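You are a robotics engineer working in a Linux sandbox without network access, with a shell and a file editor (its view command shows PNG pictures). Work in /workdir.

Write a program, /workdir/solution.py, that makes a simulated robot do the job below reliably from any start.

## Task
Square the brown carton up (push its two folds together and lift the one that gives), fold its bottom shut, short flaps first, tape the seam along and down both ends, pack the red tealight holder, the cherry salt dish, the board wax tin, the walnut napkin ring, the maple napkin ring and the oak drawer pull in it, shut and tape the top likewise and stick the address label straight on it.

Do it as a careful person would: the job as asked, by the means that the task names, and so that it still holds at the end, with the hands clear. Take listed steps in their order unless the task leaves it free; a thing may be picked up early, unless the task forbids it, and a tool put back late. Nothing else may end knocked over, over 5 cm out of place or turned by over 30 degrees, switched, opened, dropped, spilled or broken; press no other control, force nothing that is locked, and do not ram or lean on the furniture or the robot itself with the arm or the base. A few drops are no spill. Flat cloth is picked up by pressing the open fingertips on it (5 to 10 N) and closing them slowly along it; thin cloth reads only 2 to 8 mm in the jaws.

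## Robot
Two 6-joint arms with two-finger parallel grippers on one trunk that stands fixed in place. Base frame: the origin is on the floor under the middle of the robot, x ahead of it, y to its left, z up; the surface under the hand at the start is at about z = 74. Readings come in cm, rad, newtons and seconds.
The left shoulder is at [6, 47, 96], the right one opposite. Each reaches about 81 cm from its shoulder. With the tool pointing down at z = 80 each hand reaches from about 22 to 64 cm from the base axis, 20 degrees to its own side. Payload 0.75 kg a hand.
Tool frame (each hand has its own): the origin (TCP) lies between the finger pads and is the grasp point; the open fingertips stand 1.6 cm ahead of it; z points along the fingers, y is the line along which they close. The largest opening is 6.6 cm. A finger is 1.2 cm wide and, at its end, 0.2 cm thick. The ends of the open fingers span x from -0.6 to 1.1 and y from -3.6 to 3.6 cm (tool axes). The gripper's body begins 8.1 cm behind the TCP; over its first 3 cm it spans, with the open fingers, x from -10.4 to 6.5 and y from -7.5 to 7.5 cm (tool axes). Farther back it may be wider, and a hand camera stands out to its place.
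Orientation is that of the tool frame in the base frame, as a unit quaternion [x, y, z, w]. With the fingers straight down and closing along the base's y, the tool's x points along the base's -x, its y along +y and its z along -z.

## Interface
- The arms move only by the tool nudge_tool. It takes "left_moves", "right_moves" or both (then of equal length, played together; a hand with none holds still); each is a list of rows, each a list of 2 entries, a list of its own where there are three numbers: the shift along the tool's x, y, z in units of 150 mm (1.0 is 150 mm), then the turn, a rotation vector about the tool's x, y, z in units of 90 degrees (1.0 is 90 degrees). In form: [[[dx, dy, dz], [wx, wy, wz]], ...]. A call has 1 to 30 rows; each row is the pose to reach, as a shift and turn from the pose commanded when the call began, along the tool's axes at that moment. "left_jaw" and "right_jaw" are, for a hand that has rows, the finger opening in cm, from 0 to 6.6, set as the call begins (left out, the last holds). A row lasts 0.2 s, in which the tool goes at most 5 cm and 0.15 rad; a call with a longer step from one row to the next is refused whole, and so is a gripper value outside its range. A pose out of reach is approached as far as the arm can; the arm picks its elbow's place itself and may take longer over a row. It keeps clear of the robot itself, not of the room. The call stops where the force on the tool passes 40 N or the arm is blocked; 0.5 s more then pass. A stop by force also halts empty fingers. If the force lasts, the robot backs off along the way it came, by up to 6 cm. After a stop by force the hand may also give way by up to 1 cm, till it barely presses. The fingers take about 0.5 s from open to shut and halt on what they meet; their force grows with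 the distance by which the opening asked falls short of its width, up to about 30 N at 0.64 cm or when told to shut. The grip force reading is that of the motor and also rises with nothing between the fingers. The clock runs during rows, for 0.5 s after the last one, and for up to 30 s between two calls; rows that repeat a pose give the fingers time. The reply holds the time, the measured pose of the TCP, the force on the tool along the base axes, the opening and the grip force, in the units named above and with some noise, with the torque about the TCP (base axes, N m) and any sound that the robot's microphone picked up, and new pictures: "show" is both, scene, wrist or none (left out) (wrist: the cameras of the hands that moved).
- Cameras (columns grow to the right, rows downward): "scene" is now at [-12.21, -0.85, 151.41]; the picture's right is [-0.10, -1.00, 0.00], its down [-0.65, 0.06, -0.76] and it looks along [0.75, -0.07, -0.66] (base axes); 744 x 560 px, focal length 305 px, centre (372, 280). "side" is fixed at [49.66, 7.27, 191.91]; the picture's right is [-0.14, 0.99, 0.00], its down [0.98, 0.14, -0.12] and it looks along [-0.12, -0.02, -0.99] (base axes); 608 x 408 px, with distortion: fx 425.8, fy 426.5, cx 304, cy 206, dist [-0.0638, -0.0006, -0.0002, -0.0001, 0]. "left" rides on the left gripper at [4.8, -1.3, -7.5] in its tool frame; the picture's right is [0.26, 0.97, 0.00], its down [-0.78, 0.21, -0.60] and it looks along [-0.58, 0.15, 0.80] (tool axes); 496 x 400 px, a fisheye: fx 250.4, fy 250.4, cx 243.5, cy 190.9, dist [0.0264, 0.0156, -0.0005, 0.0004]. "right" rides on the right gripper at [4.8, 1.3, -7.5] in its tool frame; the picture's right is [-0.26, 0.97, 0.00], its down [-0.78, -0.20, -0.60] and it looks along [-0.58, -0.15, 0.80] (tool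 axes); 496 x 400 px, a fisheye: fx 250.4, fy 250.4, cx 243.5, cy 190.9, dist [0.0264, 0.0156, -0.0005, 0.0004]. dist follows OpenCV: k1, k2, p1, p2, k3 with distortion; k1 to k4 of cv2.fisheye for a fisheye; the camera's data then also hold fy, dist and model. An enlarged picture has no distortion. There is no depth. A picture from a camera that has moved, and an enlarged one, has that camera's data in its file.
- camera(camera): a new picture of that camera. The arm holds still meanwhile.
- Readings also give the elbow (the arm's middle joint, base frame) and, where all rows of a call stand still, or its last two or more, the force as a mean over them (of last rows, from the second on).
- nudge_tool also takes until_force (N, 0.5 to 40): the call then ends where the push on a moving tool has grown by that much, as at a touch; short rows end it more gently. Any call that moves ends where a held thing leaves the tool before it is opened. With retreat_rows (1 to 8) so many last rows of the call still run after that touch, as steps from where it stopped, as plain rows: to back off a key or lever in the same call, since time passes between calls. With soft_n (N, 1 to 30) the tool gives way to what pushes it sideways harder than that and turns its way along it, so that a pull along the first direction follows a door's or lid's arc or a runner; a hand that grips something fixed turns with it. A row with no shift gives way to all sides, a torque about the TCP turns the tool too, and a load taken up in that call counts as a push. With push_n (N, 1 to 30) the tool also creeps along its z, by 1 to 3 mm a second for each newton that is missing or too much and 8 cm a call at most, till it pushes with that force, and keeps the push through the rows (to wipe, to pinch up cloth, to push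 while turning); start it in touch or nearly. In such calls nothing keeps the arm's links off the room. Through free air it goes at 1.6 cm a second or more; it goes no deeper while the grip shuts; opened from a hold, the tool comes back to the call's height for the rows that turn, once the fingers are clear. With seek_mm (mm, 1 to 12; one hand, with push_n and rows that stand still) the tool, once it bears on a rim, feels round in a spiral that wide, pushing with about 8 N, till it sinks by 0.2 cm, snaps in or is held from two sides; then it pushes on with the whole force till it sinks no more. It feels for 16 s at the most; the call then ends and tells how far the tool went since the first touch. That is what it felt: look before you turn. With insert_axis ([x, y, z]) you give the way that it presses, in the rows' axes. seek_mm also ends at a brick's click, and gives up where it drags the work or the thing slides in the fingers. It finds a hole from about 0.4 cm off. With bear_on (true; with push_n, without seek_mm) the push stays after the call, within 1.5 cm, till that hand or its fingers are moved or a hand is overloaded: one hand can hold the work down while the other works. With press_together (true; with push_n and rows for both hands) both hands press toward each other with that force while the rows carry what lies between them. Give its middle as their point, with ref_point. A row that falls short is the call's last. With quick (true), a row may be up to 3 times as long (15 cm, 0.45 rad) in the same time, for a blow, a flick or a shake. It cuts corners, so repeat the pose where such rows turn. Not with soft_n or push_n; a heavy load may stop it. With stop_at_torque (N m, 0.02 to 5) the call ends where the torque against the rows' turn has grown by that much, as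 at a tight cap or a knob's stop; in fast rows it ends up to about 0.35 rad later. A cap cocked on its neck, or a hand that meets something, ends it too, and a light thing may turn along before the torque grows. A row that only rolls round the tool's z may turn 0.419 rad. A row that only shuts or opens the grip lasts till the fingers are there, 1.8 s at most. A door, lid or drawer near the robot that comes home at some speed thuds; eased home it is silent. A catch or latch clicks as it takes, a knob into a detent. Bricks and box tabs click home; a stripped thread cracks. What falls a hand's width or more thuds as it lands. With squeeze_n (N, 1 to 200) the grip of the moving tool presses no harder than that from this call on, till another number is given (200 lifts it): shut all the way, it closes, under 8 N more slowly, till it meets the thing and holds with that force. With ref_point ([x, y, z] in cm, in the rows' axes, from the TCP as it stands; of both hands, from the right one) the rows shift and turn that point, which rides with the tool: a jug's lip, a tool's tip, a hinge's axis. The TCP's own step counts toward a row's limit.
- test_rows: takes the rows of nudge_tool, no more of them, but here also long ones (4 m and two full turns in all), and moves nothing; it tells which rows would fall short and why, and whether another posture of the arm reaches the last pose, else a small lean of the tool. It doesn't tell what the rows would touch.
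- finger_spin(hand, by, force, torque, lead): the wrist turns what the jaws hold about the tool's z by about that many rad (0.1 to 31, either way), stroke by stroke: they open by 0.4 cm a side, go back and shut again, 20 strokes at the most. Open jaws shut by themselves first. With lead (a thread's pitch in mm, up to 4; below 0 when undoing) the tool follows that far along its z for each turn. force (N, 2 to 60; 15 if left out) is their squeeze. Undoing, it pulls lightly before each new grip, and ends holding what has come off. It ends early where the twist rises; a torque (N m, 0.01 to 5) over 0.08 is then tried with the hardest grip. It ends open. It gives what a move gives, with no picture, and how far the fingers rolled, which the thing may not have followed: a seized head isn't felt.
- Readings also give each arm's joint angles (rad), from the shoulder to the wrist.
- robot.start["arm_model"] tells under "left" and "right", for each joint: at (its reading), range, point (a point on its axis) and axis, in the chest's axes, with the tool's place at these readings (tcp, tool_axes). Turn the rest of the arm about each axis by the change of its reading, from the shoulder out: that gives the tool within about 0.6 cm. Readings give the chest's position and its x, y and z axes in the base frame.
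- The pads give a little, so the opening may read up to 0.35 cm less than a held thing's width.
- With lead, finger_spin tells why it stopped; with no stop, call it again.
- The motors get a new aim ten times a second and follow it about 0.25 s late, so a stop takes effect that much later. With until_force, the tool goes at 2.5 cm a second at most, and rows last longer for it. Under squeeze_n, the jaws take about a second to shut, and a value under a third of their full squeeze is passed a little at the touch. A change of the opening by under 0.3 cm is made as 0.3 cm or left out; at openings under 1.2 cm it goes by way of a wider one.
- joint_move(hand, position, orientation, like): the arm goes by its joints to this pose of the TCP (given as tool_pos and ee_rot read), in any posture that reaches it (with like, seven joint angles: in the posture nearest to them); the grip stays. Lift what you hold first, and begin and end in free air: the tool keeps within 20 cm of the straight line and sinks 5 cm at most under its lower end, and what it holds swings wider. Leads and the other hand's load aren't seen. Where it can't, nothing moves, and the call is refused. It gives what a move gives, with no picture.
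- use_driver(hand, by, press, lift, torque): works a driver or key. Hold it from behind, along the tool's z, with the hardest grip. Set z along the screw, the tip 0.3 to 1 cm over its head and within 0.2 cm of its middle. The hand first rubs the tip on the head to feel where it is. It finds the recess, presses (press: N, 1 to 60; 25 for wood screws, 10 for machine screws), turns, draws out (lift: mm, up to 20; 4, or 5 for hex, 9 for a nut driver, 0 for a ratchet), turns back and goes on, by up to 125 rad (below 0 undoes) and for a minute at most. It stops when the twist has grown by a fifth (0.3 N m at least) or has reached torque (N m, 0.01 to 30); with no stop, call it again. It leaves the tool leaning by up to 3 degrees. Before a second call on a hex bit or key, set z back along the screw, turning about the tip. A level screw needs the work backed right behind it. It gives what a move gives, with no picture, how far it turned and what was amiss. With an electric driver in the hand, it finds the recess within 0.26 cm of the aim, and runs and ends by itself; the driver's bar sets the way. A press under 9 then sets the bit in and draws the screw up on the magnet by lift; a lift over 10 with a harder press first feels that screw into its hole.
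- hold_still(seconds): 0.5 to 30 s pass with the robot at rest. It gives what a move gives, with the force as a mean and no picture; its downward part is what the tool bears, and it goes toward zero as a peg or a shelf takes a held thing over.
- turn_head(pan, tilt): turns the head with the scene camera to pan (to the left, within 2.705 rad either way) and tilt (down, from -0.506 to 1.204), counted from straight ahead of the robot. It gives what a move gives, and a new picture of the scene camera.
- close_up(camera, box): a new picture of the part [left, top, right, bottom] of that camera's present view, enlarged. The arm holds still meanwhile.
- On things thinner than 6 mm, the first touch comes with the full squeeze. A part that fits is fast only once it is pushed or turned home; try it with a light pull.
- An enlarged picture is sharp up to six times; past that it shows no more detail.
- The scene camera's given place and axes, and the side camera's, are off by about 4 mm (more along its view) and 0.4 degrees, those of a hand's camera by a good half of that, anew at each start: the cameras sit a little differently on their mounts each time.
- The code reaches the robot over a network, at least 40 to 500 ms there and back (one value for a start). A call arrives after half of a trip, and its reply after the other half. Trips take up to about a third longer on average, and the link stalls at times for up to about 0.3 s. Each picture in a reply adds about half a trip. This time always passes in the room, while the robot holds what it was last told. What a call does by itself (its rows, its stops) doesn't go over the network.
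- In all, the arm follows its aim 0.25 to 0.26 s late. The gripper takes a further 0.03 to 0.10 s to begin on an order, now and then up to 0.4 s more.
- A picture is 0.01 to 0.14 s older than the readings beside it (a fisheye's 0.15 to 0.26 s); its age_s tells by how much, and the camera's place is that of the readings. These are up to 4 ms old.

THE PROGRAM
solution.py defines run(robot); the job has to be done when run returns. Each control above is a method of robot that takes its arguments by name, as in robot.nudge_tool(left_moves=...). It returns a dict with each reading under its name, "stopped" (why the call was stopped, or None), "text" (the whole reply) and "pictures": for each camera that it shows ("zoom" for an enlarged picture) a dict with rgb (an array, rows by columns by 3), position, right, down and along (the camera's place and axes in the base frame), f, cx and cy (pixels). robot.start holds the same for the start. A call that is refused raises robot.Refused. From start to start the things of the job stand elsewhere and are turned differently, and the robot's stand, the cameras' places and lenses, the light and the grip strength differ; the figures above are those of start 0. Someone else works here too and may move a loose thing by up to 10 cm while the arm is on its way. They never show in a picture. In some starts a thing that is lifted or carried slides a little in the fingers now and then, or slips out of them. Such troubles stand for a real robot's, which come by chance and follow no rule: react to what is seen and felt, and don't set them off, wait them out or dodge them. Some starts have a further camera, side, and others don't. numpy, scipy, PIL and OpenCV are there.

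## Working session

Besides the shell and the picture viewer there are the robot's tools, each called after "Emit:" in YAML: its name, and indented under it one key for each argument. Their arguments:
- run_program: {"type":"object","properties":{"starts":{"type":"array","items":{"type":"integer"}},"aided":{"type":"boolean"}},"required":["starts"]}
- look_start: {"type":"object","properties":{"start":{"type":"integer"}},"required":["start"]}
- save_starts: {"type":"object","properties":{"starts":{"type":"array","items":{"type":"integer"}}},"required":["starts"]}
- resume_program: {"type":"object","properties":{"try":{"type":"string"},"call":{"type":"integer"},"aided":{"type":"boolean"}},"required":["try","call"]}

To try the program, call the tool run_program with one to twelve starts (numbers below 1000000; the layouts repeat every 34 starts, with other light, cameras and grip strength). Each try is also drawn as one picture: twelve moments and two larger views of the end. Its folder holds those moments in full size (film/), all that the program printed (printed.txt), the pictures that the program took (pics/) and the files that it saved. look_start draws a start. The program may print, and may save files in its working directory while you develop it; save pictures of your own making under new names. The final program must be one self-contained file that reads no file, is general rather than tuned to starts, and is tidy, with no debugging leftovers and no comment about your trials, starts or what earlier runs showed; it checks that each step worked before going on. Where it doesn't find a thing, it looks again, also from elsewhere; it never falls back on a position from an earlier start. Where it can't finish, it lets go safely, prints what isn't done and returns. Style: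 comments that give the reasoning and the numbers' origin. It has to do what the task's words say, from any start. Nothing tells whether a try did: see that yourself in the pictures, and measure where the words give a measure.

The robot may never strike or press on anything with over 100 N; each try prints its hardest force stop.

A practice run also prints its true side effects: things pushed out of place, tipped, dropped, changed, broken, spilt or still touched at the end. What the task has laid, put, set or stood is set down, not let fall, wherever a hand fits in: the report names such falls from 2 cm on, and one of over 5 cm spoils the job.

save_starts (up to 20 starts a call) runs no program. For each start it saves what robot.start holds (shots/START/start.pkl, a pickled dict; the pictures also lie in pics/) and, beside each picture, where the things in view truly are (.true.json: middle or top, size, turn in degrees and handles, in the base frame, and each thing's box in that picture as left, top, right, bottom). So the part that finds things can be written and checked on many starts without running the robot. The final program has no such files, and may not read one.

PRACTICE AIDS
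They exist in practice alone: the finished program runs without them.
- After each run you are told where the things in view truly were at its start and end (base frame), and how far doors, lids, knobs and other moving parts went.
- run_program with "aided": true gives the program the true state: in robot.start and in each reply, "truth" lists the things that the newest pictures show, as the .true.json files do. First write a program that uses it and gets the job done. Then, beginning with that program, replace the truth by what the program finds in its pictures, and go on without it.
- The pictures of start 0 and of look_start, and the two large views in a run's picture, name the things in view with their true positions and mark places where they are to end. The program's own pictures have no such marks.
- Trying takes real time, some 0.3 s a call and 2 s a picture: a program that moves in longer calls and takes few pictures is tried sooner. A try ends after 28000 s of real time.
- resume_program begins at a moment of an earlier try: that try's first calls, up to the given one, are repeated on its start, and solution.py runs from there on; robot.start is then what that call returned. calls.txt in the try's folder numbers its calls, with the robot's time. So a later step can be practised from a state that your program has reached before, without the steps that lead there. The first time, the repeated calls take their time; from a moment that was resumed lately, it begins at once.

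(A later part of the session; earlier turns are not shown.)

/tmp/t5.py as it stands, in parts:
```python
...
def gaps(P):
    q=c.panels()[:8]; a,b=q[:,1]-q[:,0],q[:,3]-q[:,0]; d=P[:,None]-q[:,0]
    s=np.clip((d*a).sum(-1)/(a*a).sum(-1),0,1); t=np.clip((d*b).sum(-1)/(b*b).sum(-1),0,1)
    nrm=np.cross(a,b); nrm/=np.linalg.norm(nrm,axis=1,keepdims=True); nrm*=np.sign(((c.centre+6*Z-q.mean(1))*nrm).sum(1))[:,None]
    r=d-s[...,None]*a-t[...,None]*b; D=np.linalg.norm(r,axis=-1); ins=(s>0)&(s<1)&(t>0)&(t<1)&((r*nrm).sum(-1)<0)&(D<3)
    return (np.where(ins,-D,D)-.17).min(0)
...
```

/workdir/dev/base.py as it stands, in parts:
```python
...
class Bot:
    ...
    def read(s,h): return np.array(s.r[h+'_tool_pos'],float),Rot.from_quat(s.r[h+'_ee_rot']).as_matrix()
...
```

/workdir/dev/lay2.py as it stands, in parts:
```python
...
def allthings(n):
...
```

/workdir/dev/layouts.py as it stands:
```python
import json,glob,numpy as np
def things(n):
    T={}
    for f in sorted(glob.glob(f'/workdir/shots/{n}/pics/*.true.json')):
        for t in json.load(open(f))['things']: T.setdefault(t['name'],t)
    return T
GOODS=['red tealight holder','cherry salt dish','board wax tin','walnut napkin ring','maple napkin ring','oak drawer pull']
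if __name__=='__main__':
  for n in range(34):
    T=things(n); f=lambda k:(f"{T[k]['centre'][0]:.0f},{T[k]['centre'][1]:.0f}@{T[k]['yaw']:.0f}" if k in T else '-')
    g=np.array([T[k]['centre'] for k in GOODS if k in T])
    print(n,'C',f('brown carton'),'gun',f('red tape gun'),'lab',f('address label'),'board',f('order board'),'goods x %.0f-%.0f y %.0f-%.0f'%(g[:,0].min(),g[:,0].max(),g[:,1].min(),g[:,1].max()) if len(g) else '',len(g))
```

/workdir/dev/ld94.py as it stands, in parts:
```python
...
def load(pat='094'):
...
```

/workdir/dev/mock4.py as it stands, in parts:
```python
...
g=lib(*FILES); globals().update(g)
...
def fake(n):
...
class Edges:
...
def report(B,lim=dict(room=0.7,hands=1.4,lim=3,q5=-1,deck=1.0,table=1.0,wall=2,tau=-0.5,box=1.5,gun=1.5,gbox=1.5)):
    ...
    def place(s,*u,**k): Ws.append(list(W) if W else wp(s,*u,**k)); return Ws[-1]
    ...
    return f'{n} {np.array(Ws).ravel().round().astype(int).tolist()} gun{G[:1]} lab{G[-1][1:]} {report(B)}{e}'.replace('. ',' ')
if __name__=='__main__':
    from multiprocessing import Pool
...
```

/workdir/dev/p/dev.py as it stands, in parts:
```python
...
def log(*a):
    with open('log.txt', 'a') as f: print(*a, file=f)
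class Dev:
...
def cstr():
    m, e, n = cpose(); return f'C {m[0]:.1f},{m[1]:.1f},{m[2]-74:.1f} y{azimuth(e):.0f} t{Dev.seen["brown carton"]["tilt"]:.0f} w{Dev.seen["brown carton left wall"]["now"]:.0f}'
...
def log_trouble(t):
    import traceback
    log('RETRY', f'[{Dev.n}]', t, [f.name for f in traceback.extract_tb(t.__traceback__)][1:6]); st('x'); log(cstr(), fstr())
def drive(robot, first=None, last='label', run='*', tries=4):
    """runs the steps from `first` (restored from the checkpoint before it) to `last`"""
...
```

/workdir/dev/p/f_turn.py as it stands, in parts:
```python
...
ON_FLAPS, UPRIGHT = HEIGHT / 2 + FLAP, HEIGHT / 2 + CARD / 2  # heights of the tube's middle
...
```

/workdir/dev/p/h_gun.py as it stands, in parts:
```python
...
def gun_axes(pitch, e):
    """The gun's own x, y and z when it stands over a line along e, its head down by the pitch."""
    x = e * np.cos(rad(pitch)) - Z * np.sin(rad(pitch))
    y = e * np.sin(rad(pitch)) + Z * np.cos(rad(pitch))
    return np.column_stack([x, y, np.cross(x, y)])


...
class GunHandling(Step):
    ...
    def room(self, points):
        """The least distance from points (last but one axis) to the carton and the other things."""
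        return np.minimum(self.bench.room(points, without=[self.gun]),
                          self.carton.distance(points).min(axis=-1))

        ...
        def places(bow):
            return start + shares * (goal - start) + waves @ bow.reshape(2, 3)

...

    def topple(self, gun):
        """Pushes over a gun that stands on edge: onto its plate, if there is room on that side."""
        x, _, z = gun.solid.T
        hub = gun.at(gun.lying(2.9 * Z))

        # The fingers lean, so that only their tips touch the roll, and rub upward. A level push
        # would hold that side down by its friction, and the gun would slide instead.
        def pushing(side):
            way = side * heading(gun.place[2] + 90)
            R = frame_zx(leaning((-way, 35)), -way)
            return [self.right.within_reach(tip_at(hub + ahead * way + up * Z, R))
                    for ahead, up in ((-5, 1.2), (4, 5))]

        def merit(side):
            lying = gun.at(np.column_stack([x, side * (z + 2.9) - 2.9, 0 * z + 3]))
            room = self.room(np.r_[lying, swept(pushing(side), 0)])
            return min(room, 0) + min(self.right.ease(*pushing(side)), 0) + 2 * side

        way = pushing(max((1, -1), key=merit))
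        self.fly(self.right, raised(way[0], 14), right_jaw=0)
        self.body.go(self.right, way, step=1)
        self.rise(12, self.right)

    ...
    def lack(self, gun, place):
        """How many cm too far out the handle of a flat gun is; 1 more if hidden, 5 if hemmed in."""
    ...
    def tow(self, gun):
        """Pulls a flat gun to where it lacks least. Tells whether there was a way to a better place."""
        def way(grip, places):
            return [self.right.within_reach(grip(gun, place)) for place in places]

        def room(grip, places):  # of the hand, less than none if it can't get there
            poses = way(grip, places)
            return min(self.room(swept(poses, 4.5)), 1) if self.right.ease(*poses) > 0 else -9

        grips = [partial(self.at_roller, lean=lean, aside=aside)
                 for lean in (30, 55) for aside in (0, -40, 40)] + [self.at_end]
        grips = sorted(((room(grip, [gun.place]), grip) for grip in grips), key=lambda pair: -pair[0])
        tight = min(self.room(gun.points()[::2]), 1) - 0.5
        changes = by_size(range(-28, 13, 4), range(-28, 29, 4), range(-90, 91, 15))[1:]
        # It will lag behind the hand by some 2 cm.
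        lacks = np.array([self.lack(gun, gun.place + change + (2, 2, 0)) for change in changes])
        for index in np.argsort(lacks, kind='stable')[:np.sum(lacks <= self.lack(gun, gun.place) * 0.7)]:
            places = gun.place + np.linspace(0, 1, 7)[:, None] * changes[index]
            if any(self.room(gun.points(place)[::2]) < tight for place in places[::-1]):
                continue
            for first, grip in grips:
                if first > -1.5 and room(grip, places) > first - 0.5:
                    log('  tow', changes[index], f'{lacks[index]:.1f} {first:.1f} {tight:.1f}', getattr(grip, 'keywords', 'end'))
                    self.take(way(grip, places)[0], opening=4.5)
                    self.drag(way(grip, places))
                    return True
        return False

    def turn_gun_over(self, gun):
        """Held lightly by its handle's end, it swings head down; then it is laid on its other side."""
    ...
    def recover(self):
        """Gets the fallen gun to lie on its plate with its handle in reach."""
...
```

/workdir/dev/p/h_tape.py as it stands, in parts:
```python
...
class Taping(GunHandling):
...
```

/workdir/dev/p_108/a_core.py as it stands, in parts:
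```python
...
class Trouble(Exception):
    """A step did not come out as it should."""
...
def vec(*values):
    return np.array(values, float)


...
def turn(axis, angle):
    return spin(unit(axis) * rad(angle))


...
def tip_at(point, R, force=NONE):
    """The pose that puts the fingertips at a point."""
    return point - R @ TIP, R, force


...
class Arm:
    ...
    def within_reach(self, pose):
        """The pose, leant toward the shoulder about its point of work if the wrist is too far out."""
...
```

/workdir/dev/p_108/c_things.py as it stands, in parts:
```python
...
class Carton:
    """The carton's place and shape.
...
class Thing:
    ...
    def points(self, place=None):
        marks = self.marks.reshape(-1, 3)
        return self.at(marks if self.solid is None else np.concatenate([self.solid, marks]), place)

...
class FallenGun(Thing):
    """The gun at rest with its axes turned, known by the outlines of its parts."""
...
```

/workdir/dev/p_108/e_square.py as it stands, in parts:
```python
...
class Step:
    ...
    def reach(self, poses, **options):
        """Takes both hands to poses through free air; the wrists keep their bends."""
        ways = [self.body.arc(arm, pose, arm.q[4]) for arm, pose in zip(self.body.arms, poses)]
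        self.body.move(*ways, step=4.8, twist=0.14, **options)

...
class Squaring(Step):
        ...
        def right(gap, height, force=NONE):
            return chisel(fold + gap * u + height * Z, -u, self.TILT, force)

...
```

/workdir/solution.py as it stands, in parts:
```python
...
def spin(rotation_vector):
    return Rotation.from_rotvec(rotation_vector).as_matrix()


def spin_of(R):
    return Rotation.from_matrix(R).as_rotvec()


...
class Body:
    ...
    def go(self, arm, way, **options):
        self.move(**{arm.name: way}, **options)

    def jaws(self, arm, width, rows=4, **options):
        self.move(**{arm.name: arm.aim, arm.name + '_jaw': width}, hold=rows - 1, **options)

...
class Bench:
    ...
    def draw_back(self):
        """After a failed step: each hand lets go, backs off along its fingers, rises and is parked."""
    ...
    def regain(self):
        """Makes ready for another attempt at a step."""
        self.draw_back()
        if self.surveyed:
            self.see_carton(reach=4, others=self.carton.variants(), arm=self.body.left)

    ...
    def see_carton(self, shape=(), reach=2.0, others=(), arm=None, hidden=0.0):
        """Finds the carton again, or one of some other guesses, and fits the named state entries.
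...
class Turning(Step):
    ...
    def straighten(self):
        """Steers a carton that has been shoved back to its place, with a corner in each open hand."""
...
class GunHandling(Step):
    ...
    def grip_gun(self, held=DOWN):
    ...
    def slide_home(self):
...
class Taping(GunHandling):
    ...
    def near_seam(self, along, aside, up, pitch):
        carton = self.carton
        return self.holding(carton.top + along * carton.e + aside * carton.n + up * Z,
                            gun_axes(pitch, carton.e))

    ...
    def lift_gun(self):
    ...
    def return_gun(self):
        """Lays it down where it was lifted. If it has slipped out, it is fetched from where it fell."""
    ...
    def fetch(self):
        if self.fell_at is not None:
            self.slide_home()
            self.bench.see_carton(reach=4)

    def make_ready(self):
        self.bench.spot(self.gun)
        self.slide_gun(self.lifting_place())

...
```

```bash
cd /workdir/dev; cat > g2.py <<'EOF'
from mock4 import *
import json, time; from PIL import Image
np.set_printoptions(precision=1, suppress=True)
d=json.load(open('/workdir/runs/108_start115/pics/'+sorted(f for f in os.listdir('/workdir/runs/108_start115/pics') if f.endswith('scene.json'))[-1])); d['rgb']=np.zeros((560,744,3))
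UP=turn(X,180); E=np.eye(3)
CASES=[(13,E,(39.7,-17.7,238.4)),(13,E,(39.5,-16,216)),(13,UP,(39.7,-16.1,157)),(7,E,(62.7,-4,89.5)),(7,E,(60.9,-21,242)),(13,E,(60,-15,130)),(7,E,(70.2,-10.9,109)),(13,E,(62,-25,130)),
 (27,UP,(62.3,-28,172)),(32,UP,(71.2,-26,174)),(13,UP,(64,-32.5,165.5)),(2,gun_axes(201,X),(50.4,-18.2,-1)),(20,gun_axes(201,X),(58.6,-28.7,325))]
def one(case):
    n,ax,pl=case; out=[]
    B=fake(n); B.whole=d
    B.carton=Carton([37,-1,-30,90,52,88,52,88,0,0,0,0],ON_FLAPS); t=Taping(B); B.body.tag='tape1'; t.home=B.gun.place.copy()
    G=FallenGun(ax); G.place=vec(*pl)
    def lg(*a):
        if a[0]=='  tow': G.place=G.place+a[1]+(1.5,1.5,0); out.append(' '.join(map(str,a)))
    g['log']=lg
    t.find_fallen=lambda:G
    def top(gun):
        Taping.topple(t,gun); out.append('topple'); raise Trouble('end')
    def over(gun):
        Taping.turn_gun_over(t,gun); out.append('over'); raise Trouble('end')
    t.topple=top; t.turn_gun_over=over; B.regain=lambda:out.append('REGAIN')
    t0=time.process_time(); l0=t.lack(G,G.place)
    try: t.recover(); out.append('ok')
    except Trouble as x: out.append(str(x))
    return f'{n} {pl} up={ax[2,2]:.0f} lack {l0:.1f} -> {G.place} {time.process_time()-t0:.1f}s | '+' | '.join(out)+' || '+report(B)
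if __name__=='__main__':
    from multiprocessing import Pool
    with Pool(2) as p:
        for r in p.imap(one,CASES): print(r)
EOF
OMP_NUM_THREADS=1 python3 g2.py; nproc
```

```text
13 (39.7, -17.7, 238.4) up=1 lack 6.0 -> [ 33.2 -32.2 238.4] 4.0s |   tow [ -8 -16   0] 0.0 -0.2 -0.2 end | ok || 
13 (39.5, -16, 216) up=1 lack 6.0 -> [ 41.  -22.5 186. ] 4.2s |   tow [  0  -8 -30] 0.0 -0.2 -0.7 end | ok || tape1.take lim=1.1; tape1.drag lim=1.1
13 (39.7, -16.1, 157) up=-1 lack 1.0 -> [ 37.2 -22.6 157. ] 4.2s |   tow [-4 -8  0] 0.0 1.0 0.1 end | over | end || 
7 (62.7, -4, 89.5) up=1 lack 10.7 -> [ 64.2 -30.5  89.5] 3.2s |   tow [  0 -28   0] 0.0 1.0 -1.4 end | ok || tape1.take lim=1.0; tape1.drag lim=1.1
7 (60.9, -21, 242) up=1 lack 9.4 -> [ 54.4 -27.5 212. ] 3.9s |   tow [ -8  -8 -30] 0.0 1.0 0.5 {'lean': 30, 'aside': -40} | ok || 
13 (60, -15, 130) up=1 lack 9.9 -> [ 60. -15. 130.] 8.3s | the fallen tape gun is out of reach || 
7 (70.2, -10.9, 109) up=1 lack 17.7 -> [ 70.2 -10.9 109. ] 7.1s | the fallen tape gun is out of reach || 
13 (62, -25, 130) up=1 lack 8.5 -> [ 59.5 -31.5 130. ] 3.7s |   tow [-4 -8  0] 0.0 0.7 0.5 {'lean': 30, 'aside': 0} | ok || tape1.take lim=1.0; tape1.drag lim=1.0
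27 (62.3, -28, 172) up=-1 lack 19.7 -> [ 47.8 -22.5 157. ] 3.6s |   tow [-16   4 -15] 0.0 -1.1 -10.9 {'lean': 30, 'aside': -40} | over | end || tape1.take room=-1.1; tape1.drag room=0.6; tape1.turn_gun tau=-1.0 gun=-0.7
32 (71.2, -26, 174) up=-1 lack 29.1 -> [ 48.7 -28.5 159. ] 2.7s |   tow [-24  -4 -15] 0.0 0.4 -17.9 {'lean': 30, 'aside': -40} | over | end || tape1.take room=0.4; tape1.drag room=0.4; tape1.turn_gun tau=-1.0 gun=-4.4
13 (64, -32.5, 165.5) up=-1 lack 19.8 -> [ 65.5 -31.   90.5] 3.6s |   tow [  0   0 -75] 0.0 1.0 0.1 {'lean': 30, 'aside': -40} | over | end || tape1.take room=0.3; tape1.turn_gun tau=-0.9 gun=-1.3
2 (50.4, -18.2, -1) up=0 lack 6.9 -> [ 50.4 -18.2  -1. ] 0.0s | topple | end || 
20 (58.6, -28.7, 325) up=0 lack 5.8 -> [ 58.6 -28.7 325. ] 0.0s | topple | end || 
2
```

```bash
cd /workdir/dev; cat lay2.py | head -30; python3 - <<'EOF'
from lay2 import allthings
import os
for n in range(34):
    T=allthings(n); d=eval(open(f'/workdir/dev/fronts/{n}').read()) if os.path.exists(f'/workdir/dev/fronts/{n}') else {}
    if n==0: print([k for k in T if 'carton' not in k])
    print(n,d.get('front'),d.get('back'),[(k,t['centre'],t.get('size'),t.get('yaw')) for k,t in T.items() if 'card' in k or 'sheet' in k], d.get('address label'), d.get('tape gun'))
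EOF
```

```text
import sys; sys.path.insert(0,'/workdir/dev')
from layouts import *
from u2 import *
def allthings(n):
    T=things(n)
    for k in (n+34,n+68,n+102):
        for a,b in things(k).items(): T.setdefault(a,b)
    for r in glob.glob(f'/workdir/runs/07*_start{n}'):
        try:
            for a,b in unp(r+'/pics.pkl')[1]['truth'].items(): T.setdefault(a,b)
        except Exception: pass
    if 'brown carton' not in T:
        t=T['brown carton back wall']; ax=-np.array(t['axis']); yaw=np.degrees(np.arctan2(ax[1],ax[0]))-90; u=np.array([np.cos(np.radians(yaw)),np.sin(np.radians(yaw)),0])
        T['brown carton']=dict(centre=list(np.array(t['centre'])-16*u),yaw=yaw)
    return T
if __name__=='__main__':
    S=2.6; ims=[]; names=set()
    for n in range(34):
        im=np.full((int(75*S),int(130*S),3),255,np.uint8)
        P=lambda x,y:(int((65-y)*S),int((90-x)*S))
        for v in range(20,100,10): cv2.line(im,P(v,80),P(v,-80),(235,235,235))
        for v in range(-60,80,10): cv2.line(im,P(0,v),P(100,v),(235,235,235) if v else (180,180,180))
        def rect(c,yaw,s,col):
            a=np.radians(yaw); u=np.array([np.cos(a),np.sin(a)]); v=np.array([-u[1],u[0]]); c=np.array(c[:2])
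            cv2.polylines(im,[np.array([P(*(c+i*u*s[0]/2+j*v*s[1]/2)) for i,j in((1,1),(1,-1),(-1,-1),(-1,1))])],True,col,1,cv2.LINE_AA)
        T=allthings(n); names|=set(T)
        for k in GOODS:
            if k in T: cv2.circle(im,P(*T[k]['centre'][:2]),int(2.6*S),(0,150,0),1,cv2.LINE_AA)
        for k,t in T.items():
            if k not in GOODS and 'carton' not in k and 'size' in t and 'centre' in t: rect(t['centre'],t['yaw'],t['size'],(255,0,0) if 'gun' in k else (0,0,255))
['red tealight holder', 'cherry salt dish', 'board wax tin', 'walnut napkin ring', 'maple napkin ring', 'oak drawer pull', 'address label', 'red tape gun', 'label feeder', 'order board']
0 23.0 69.0 [] [54.85, -46.12, 2.0] [46.9, -26.12, 4.75]
1 27.75 73.0 [] [51.07, -45.62, 358.75] [51.27, -26.58, 357.88]
2 23.25 71.0 [] [55.95, -48.1, 324.25] [47.07, -27.82, 352.5]
3 22.5 65.0 [] [46.2, -47.5, 335.75] [39.7, -28.62, 5.12]
4 23.0 69.0 [] [49.48, -41.1, 360.25] [46.43, -26.15, -0.25]
5 28.25 72.0 [] [51.67, -45.07, 345.0] [53.93, -26.58, 355.0]
6 None None [] None None
7 23.5 69.0 [] [47.6, -45.8, 355.0] [47.58, -27.7, 350.0]
8 28.25 76.0 [] [59.75, -42.53, 349.62] [51.5, -22.65, 2.0]
9 26.75 74.0 [] [57.77, -47.35, 10.12] [52.6, -29.25, 354.75]
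10 23.25 70.0 [] [44.5, -47.92, 325.75] [48.07, -29.12, 351.75]
11 23.25 70.0 [] [43.07, -49.95, 32.12] [44.9, -26.65, 351.5]
12 27.75 74.0 [] [54.2, -56.23, 0.0] [51.2, -41.22, -0.5]
13 23.0 70.0 [] [47.93, -51.55, 29.0] [47.1, -26.6, 353.75]
14 None None [] None None
15 23.0 70.0 [] [50.12, -61.07, 17.62] [45.3, -38.22, 3.0]
16 None None [] None None
17 23.5 71.0 [] [43.08, -42.7, 341.88] [45.62, -21.75, 350.25]
18 None None [] None None
19 28.25 76.0 [] [48.52, -55.33, 10.75] [53.58, -37.1, 355.75]
20 None None [] None None
21 23.25 68.0 [] [43.15, -56.52, 355.88] [45.68, -37.4, 1.88]
22 31.5 76.0 [] [66.12, -49.33, 11.62] [58.55, -28.0, 348.25]
23 None None [] None None
24 22.0 65.0 [] [40.65, -43.68, 10.88] [38.9, -21.88, 353.12]
25 None None [] None None
26 32.25 76.0 [] [56.52, -47.7, 13.62] [56.57, -27.47, 351.88]
27 23.25 70.0 [] [49.65, -41.1, 360.12] [46.63, -26.15, -0.25]
28 28.0 72.0 [] [52.8, -61.22, 32.38] [53.05, -37.87, 352.88]
29 23.0 69.0 [] [54.35, -59.13, 352.38] [46.78, -41.5, 348.75]
30 33.25 76.0 [] [63.9, -49.98, 351.12] [54.55, -33.53, 356.25]
31 23.5 71.0 [] [47.65, -50.55, 21.25] [46.08, -26.6, 356.5]
32 None None [] None None
33 None None [] None None
```

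```bash
cd /workdir; ls runs/109_start27/ runs/109_start27/pics | tail -30; cat dev/sheet.py; ls runs | tail -20; grep -h -E "RETRY|DROP|LOST|BACK|takes it|tow |halted|CRASH" runs/109_start27/log.txt runs/109_start32/log.txt runs/109_start7/log.txt | cut -c1-220
```

```text
229_zoom.json
229_zoom.png
232_zoom.json
232_zoom.png
242_zoom.json
242_zoom.png
249_zoom.json
249_zoom.png
250_zoom.json
250_zoom.png
253_zoom.json
253_zoom.png
267_zoom.json
267_zoom.png
269_zoom.json
269_zoom.png
270_zoom.json
270_zoom.png
274_zoom.json
274_zoom.png
276_zoom.json
276_zoom.png
277_zoom.json
277_zoom.png
282_zoom.json
282_zoom.png
284_zoom.json
284_zoom.png
285_zoom.json
285_zoom.png
import sys
from PIL import Image, ImageDraw
cols=int(sys.argv[1]); W=int(sys.argv[2]); fs=sys.argv[3:]
ims=[Image.open(f).convert('RGB') for f in fs]
ims=[i.resize((W,int(i.height*W/i.width))) for i in ims]
H=max(i.height for i in ims); rows=-(-len(ims)//cols)
S=Image.new('RGB',(cols*W,rows*H))
for k,(i,f) in enumerate(zip(ims,fs)):
    ImageDraw.Draw(i).text((4,4),f.split('/')[-1],fill=(255,0,0)); S.paste(i,((k%cols)*W,(k//cols)*H))
S.save('/tmp/m.png')
108_start116
108_start117
108_start118
108_start119
108_start120
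108_start121
108_start122
108_start123
109_start100
109_start114
109_start115
109_start120
109_start121
109_start123
109_start2
109_start20
109_start27
109_start32
109_start7
109_start9
DROP 4.77
RETRY gun slipped 219
  [226] takes it as [ 62.2 -27.7 172.1] [ 0.  0. -1.] view True | true [65.3, -28.6, 76.8] [74.4, -31.5, 76.1] 173.0 174 C 31.2,1.9,13.1 y-22 t90 w88
  [233] takes it as [ 62.4 -28.5 171.1] [ 0.  0. -1.] view True | true [65.3, -28.6, 76.8] [74.4, -31.5, 76.1] 173.0 174 C 31.2,1.9,13.1 y-22 t90 w88
RETRY [233] the fallen tape gun is out of reach ['slide_home', 'recover']
  [240] takes it as [ 62.5 -28.7 170.6] [ 0.  0. -1.] view True | true [65.3, -28.6, 76.8] [74.4, -31.5, 76.1] 173.0 174 C 31.2,1.9,13.1 y-22 t90 w88
RETRY [240] the fallen tape gun is out of reach ['slide_home', 'recover']
LOST 240
DROP 3.11
RETRY gun slipped 224
  [231] takes it as [ 71.2 -26.  174.2] [ 0.  0. -1.] view True | true [55.4, -12.9, 109.5] [53.8, -11.9, 118.9] -20.0 90 C 33.1,-0.1,13.1 y-27 t90 w88
  tow [ -4  -4 -75] 180 [-13.9   0.5]
  [240] takes it as [ 69.8 -26.4 116.9] [ 0.  0. -1.] view True | true [70.2, -30.4, 76.7] [73.1, -39.5, 76.1] 118.0 176 C 33.1,-0.1,13.1 y-27 t90 w88
  tow [  0   0 -30] 0 [0.4 0.5]
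  [249] takes it as [ 71.2 -26.4  88.2] [ 0.  0. -1.] view True | true [69.7, -30.4, 76.7] [68.1, -39.7, 76.1] 91.0 176 C 33.1,-0.1,13.1 y-27 t90 w88
  [263] takes it as [ 61.8 -20.7 246.1] [0. 0. 1.] view True | true [62.3, -17.5, 76.9] [64.6, -8.3, 76.9] -115.0 0 C 33.1,-0.1,13.1 y-27 t90 w88
  tow [ -8  -4 -15] 180 [0.5 0.5]
RETRY [269] stopped in row 9 (right hand): the held thing left the tool; the commanded pose is now the measured one ['slide_home', 'recover', 'tow', 'drag', 'go']
  [277] takes it as [ 60.9 -21.  242. ] [0. 0. 1.] view True | true [61.6, -17.8, 76.9] [64.7, -8.8, 76.9] -119.0 0 C 33.1,-0.1,13.1 y-27 t90 w88
  tow [ -8  -4 -15] 180 [0.5 0.5]
RETRY [283] stopped in row 13 (right hand): the held thing left the tool; the commanded pose is now the measured one ['slide_home', 'recover', 'tow', 'drag', 'go']
LOST 283
DROP 2.88
RETRY gun slipped 217
  [224] takes it as [ 70.2 -10.9 109.4] [0. 0. 1.] view True | true [55.7, -12.8, 109.7] [53.6, -12.4, 119.0] 40.0 94 C 31.4,0.9,13.1 y-30 t90 w88
  [231] takes it as [ 70.1 -10.8 109.8] [0. 0. 1.] view True | true [55.7, -12.8, 109.7] [53.6, -12.4, 119.0] 40.0 94 C 31.4,0.9,13.1 y-30 t90 w88
RETRY [231] the fallen tape gun is out of reach ['slide_home', 'recover']
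  [238] takes it as [ 70.1 -10.8 109.8] [0. 0. 1.] view True | true [55.7, -12.8, 109.7] [53.6, -12.4, 119.0] 40.0 94 C 31.4,0.9,13.1 y-30 t90 w88
RETRY [238] the fallen tape gun is out of reach ['slide_home', 'recover']
LOST 238
```

```bash
cd /workdir; python3 dev/sheet.py 2 700 $(ls runs/109_start27/film/*scene* runs/109_start27/film/* 2>/dev/null | sort -u | tail -1) $(ls runs/109_start32/film/* | tail -1) $(ls runs/109_start7/film/* | tail -1) start0/pics/000_side.png; ls runs/109_start27/film
```

```text
00_0s.png
01_18s.png
02_48s.png
03_71s.png
04_97s.png
05_124s.png
06_178s.png
07_225s.png
08_285s.png
09_362s.png
10_479s.png
11_590s.png
```

View /tmp/m.png

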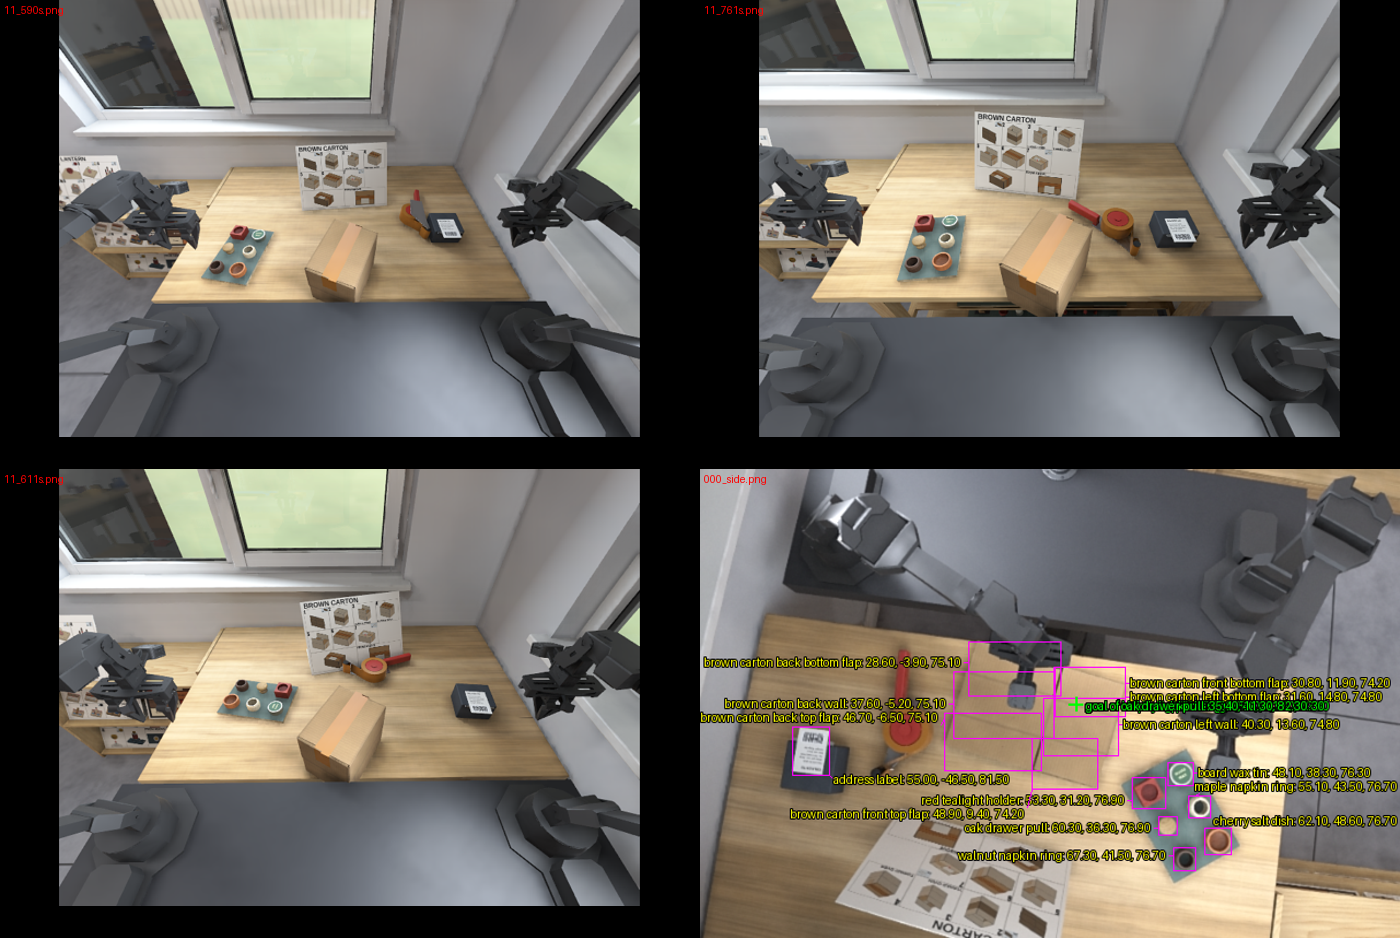

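```bash
cd /workdir/dev; python3 - <<'EOF'
p='p/h_gun.py'; s=open(p).read()
s=s.replace("""        grips = [partial(self.at_roller""","""        def gaps(place):  # of each of the gun's points
            return self.room(gun.points(place)[::2, None])

        grips = [partial(self.at_roller""")
s=s.replace("""        tight = min(self.room(gun.points()[::2]), 1) - 0.5
""","""        tight = np.minimum(gaps(gun.place) - 0.5, 0)
""")
s=s.replace("""            if any(self.room(gun.points(place)[::2]) < tight for place in places[::-1]):""","""            if any(np.any(gaps(place) < tight) for place in places[::-1]):""")
s=s.replace("{tight:.1f}","{tight.min():.1f}")
s=s.replace("""        tight = np.minimum(gaps""","""        log('  grips', [round(first, 1) for first, _ in grips])
        tight = np.minimum(gaps""")
open(p,'w').write(s)
s=open('g2.py').read()
s=s.replace("    g['log']=lg","        if a[0]=='  grips' and max(a[1])<0: out.append(str([float(v) for v in a[1]]))\n    g['log']=lg")
open('g2.py','w').write(s)
EOF
OMP_NUM_THREADS=1 python3 g2.py; grep -n "def distance" -A16 p/c_things.py | head -60
```

```text
13 (39.7, -17.7, 238.4) up=1 lack 6.0 -> [ 33.2 -32.2 238.4] 3.8s |   tow [ -8 -16   0] 0.0 -0.2 -0.2 end | ok || 
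13 (39.5, -16, 216) up=1 lack 6.0 -> [ 41.  -22.5 186. ] 3.9s | [-0.2, -1.4, -1.4, -1.6, -3.2, -9.0, -9.0] |   tow [  0  -8 -30] 0.0 -0.2 -0.7 end | ok || tape1.take lim=1.1; tape1.drag lim=1.1
13 (39.7, -16.1, 157) up=-1 lack 1.0 -> [ 37.2 -22.6 157. ] 3.9s |   tow [-4 -8  0] 0.0 1.0 0.0 end | over | end || 
7 (62.7, -4, 89.5) up=1 lack 10.7 -> [ 64.2 -30.5  89.5] 3.0s |   tow [  0 -28   0] 0.0 1.0 -1.4 end | ok || tape1.take lim=1.0; tape1.drag lim=1.1
7 (60.9, -21, 242) up=1 lack 9.4 -> [ 54.4 -27.5 212. ] 3.6s |   tow [ -8  -8 -30] 0.0 1.0 0.0 {'lean': 30, 'aside': -40} | ok || 
13 (60, -15, 130) up=1 lack 9.9 -> [ 60. -15. 130.] 6.3s | [-9.0, -9.0, -9.0, -9.0, -9.0, -9.0, -9.0] | the fallen tape gun is out of reach || 
7 (70.2, -10.9, 109) up=1 lack 17.7 -> [ 70.2 -10.9 109. ] 5.7s | [-9.0, -9.0, -9.0, -9.0, -9.0, -9.0, -9.0] | the fallen tape gun is out of reach || 
13 (62, -25, 130) up=1 lack 8.5 -> [ 59.5 -31.5 130. ] 3.3s |   tow [-4 -8  0] 0.0 0.7 0.0 {'lean': 30, 'aside': 0} | ok || tape1.take lim=1.0; tape1.drag lim=1.0
27 (62.3, -28, 172) up=-1 lack 19.7 -> [ 47.8 -22.5 157. ] 3.3s | [-1.1, -1.1, -2.7, -4.2, -9.0, -9.0, -9.0] |   tow [-16   4 -15] 0.0 -1.1 -10.9 {'lean': 30, 'aside': -40} | over | end || tape1.take room=-1.1; tape1.drag room=0.6; tape1.turn_gun tau=-1.0 gun=-0.7
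32 (71.2, -26, 174) up=-1 lack 29.1 -> [ 48.7 -28.5 159. ] 2.8s |   tow [-24  -4 -15] 0.0 0.4 -17.9 {'lean': 30, 'aside': -40} | over | end || tape1.take room=0.4; tape1.drag room=0.4; tape1.turn_gun tau=-1.0 gun=-4.4
13 (64, -32.5, 165.5) up=-1 lack 19.8 -> [ 65.5 -31.   90.5] 3.2s |   tow [  0   0 -75] 0.0 1.0 0.0 {'lean': 30, 'aside': -40} | over | end || tape1.take room=0.3; tape1.turn_gun tau=-0.9 gun=-1.3
2 (50.4, -18.2, -1) up=0 lack 6.9 -> [ 50.4 -18.2  -1. ] 0.0s | topple | end || 
20 (58.6, -28.7, 325) up=0 lack 5.8 -> [ 58.6 -28.7 325. ] 0.0s | topple | end || 
168:    def distance(self, points):
169-        """From each of the points to the nearest card."""
170-        quads = self.panels()
171-        offsets = points[..., None, :] - quads[:, 0]
172-        for side in (quads[:, 1] - quads[:, 0], quads[:, 3] - quads[:, 0]):
173-            share = np.sum(offsets * side, axis=-1) / np.sum(side * side, axis=-1)
174-            offsets = offsets - np.clip(share, 0, 1)[..., None] * side
175-        return np.linalg.norm(offsets, axis=-1).min(axis=-1) - CARD / 2
176-
177-    def tracing(self, camera):
178-        """The edges that a camera sees: each stroke's weights of the corners, and its panel."""
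179-        quads = self.panels()
180-        weights = []
181-        for index, quad in enumerate(quads):
182-            if index < 4:
183-                sides = [1] if index % 2 or self.corner > 15 else []
184-            else:
--
303:    def distance(self, points):
304-        """From each of the points to the thing; below 0 inside it."""
305-        own = self.own(points, self.place)
306-        gaps = []
307-        for x0, x1, y0, y1, rounding, top in self.bulk:
308-            beyond = np.maximum((x0, y0) - own[..., :2], own[..., :2] - (x1, y1))
309-            aside = np.linalg.norm(np.maximum(beyond, 0), axis=-1) + np.minimum(beyond.max(axis=-1), 0)
310-            aside, above = aside - rounding, own[..., 2] - top
311-            gaps.append(np.where((aside > 0) & (above > 0), np.hypot(aside, above),
312-                                 np.maximum(aside, above)))
313-        return np.min(gaps, axis=0)
314-
315-    def strokes(self, view, place):
316-        marks = self.at(self.marks, place)
317-        if self.solid is None:
318-            return marks
319-        return np.concatenate([silhouette(view, self.at(self.solid, place)), marks])
```

```bash
cd /workdir/dev; python3 - <<'EOF'
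p='p/h_gun.py'; s=open(p).read()
s=s.replace("""            return [self.right.within_reach(grip(gun, place)) for place in places]
""","""            return [self.stretched(grip(gun, place)) for place in places]
""")
s=s.replace("""            return [self.right.within_reach(tip_at(hub + ahead * way + up * Z, R))
""","""            return [self.stretched(tip_at(hub + ahead * way + up * Z, R))
""")
s=s.replace("""    def topple(self, gun):""","""    def stretched(self, pose):
        \"\"\"The pose, leant to be within reach. That lowers the wrist, so it may have to lean on.\"\"\"
        for _ in range(3):
            pose = self.right.within_reach(pose)
        return pose

    def topple(self, gun):""")
open(p,'w').write(s)
EOF
OMP_NUM_THREADS=1 python3 g2.py
```

```text
13 (39.7, -17.7, 238.4) up=1 lack 6.0 -> [ 33.2 -32.2 238.4] 3.6s |   tow [ -8 -16   0] 0.0 -0.2 -0.2 end | ok || 
13 (39.5, -16, 216) up=1 lack 6.0 -> [ 41.  -22.5 186. ] 4.1s | [-0.2, -1.4, -1.4, -1.6, -3.2, -9.0, -9.0] |   tow [  0  -8 -30] 0.0 -0.2 -0.7 end | ok || tape1.take lim=1.1; tape1.drag lim=1.1
13 (39.7, -16.1, 157) up=-1 lack 1.0 -> [ 37.2 -22.6 157. ] 4.3s |   tow [-4 -8  0] 0.0 1.0 0.0 end | over | end || 
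7 (62.7, -4, 89.5) up=1 lack 10.7 -> [ 64.2 -30.5  89.5] 3.4s |   tow [  0 -28   0] 0.0 1.0 -1.4 end | ok || tape1.take lim=1.1; tape1.drag lim=1.1
7 (60.9, -21, 242) up=1 lack 9.4 -> [ 58.4 -31.5 227. ] 3.7s |   tow [ -4 -12 -15] 0.0 1.0 0.0 end | ok || tape1.take lim=1.0; tape1.drag lim=1.0; tape1.let_gun_ lim=1.1
13 (60, -15, 130) up=1 lack 9.9 -> [ 57.5 -29.5 145. ] 4.0s | [-0.2, -0.2, -0.2, -0.2, -0.2, -0.2, -3.0] |   tow [ -4 -16  15] 0.0 -0.2 -3.6 {'lean': 30, 'aside': 0} | ok || tape1.take lim=1.0; tape1.drag lim=1.0
7 (70.2, -10.9, 109) up=1 lack 17.7 -> [ 70.2 -10.9 109. ] 6.1s | [-9.0, -9.0, -9.0, -9.0, -9.0, -9.0, -9.0] | the fallen tape gun is out of reach || 
13 (62, -25, 130) up=1 lack 8.5 -> [ 59.5 -31.5 130. ] 3.7s |   tow [-4 -8  0] 0.0 0.7 0.0 {'lean': 30, 'aside': 0} | ok || tape1.take lim=1.0; tape1.drag lim=1.0
27 (62.3, -28, 172) up=-1 lack 19.7 -> [ 47.8 -22.5 157. ] 3.7s | [-1.1, -1.1, -2.7, -4.2, -7.0, -9.0, -9.0] |   tow [-16   4 -15] 0.0 -1.1 -10.9 {'lean': 30, 'aside': -40} | over | end || tape1.take room=-1.1; tape1.drag room=0.6; tape1.turn_gun tau=-1.0 gun=-0.7
32 (71.2, -26, 174) up=-1 lack 29.1 -> [ 48.7 -28.5 159. ] 3.1s |   tow [-24  -4 -15] 0.0 0.4 -17.9 {'lean': 30, 'aside': -40} | over | end || tape1.take room=0.4; tape1.drag room=0.4; tape1.turn_gun tau=-1.0 gun=-4.4
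13 (64, -32.5, 165.5) up=-1 lack 19.8 -> [ 65.5 -31.   90.5] 3.5s |   tow [  0   0 -75] 0.0 1.0 0.0 {'lean': 30, 'aside': -40} | over | end || tape1.take room=0.3; tape1.turn_gun tau=-0.9 gun=-1.3
2 (50.4, -18.2, -1) up=0 lack 6.9 -> [ 50.4 -18.2  -1. ] 0.0s | topple | end || 
20 (58.6, -28.7, 325) up=0 lack 5.8 -> [ 58.6 -28.7 325. ] 0.0s | topple | end || 
```

```bash
cd /workdir/dev/p; cat > x14.py <<'EOF'
def drops(bench, t):
    body, right, gun = bench.body, bench.body.right, bench.gun; Dev.tag = 'drops'
    rng = np.random.default_rng(int(abs(gun.place[0]) * 1000))
    for k in range(4):
        try:
            t.fetch(); Turning(bench).straighten(); t.make_ready(); t.grip_gun(t.HELD)
            with suppress(Halted):
                t.lift_gun()
                way = [right.aim, t.near_seam(17, -16, 1, 70), t.near_seam(17, -4, 4, 87), t.near_seam(17, 0, 3, 88), t.near_seam(14.1, 0, -5, 94), t.near_seam(13.1, 0, -5, 105)]
                u = rng.uniform(0, 4.99 if k else 2); i = int(u); a, b = way[i], way[i + 1]
                mid = lambda s: (a[0] + (b[0] - a[0]) * s, a[1] @ spin(spin_of(a[1].T @ b[1]) * s))
                body.go(right, way[1:i + 1] + [mid(u - i)], step=2.5, twist=0.06)
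                log('DROP', round(u, 2))
                body.go(right, mid(min(u - i + 0.15, 1)), step=1.5, twist=0.06, hold=3, right_jaw=3.2)
            body.jaws(right, 0)
            t.return_gun()
            for _ in range(2):
                if t.fell_at is not None or np.abs(gun.place - t.home)[:2].max() > 2:
                    try: bench.regain(); t.slide_home(); break
                    except Trouble as x: log_trouble(x)
            if t.fell_at is not None: log('LOST', Dev.n); break
            bench.see_carton(reach=4); log('BACK', Dev.n, cstr())
        except Trouble as x:
            log_trouble(x); break
_init = Taping.__init__
def init(self, bench): _init(self, bench); Dev.taping = self
Taping.__init__ = init
def run(robot):
    bench = drive(robot, last='tape1', tries=3)
    try: drops(bench, Dev.taping); bench.draw_back()
    except Exception:
        import traceback; log('CRASH', traceback.format_exc())
EOF
./mk [a-k]_*.py dev.py x14.py; python3 -m py_compile /workdir/solution.py
```

```text
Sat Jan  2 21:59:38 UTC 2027
```

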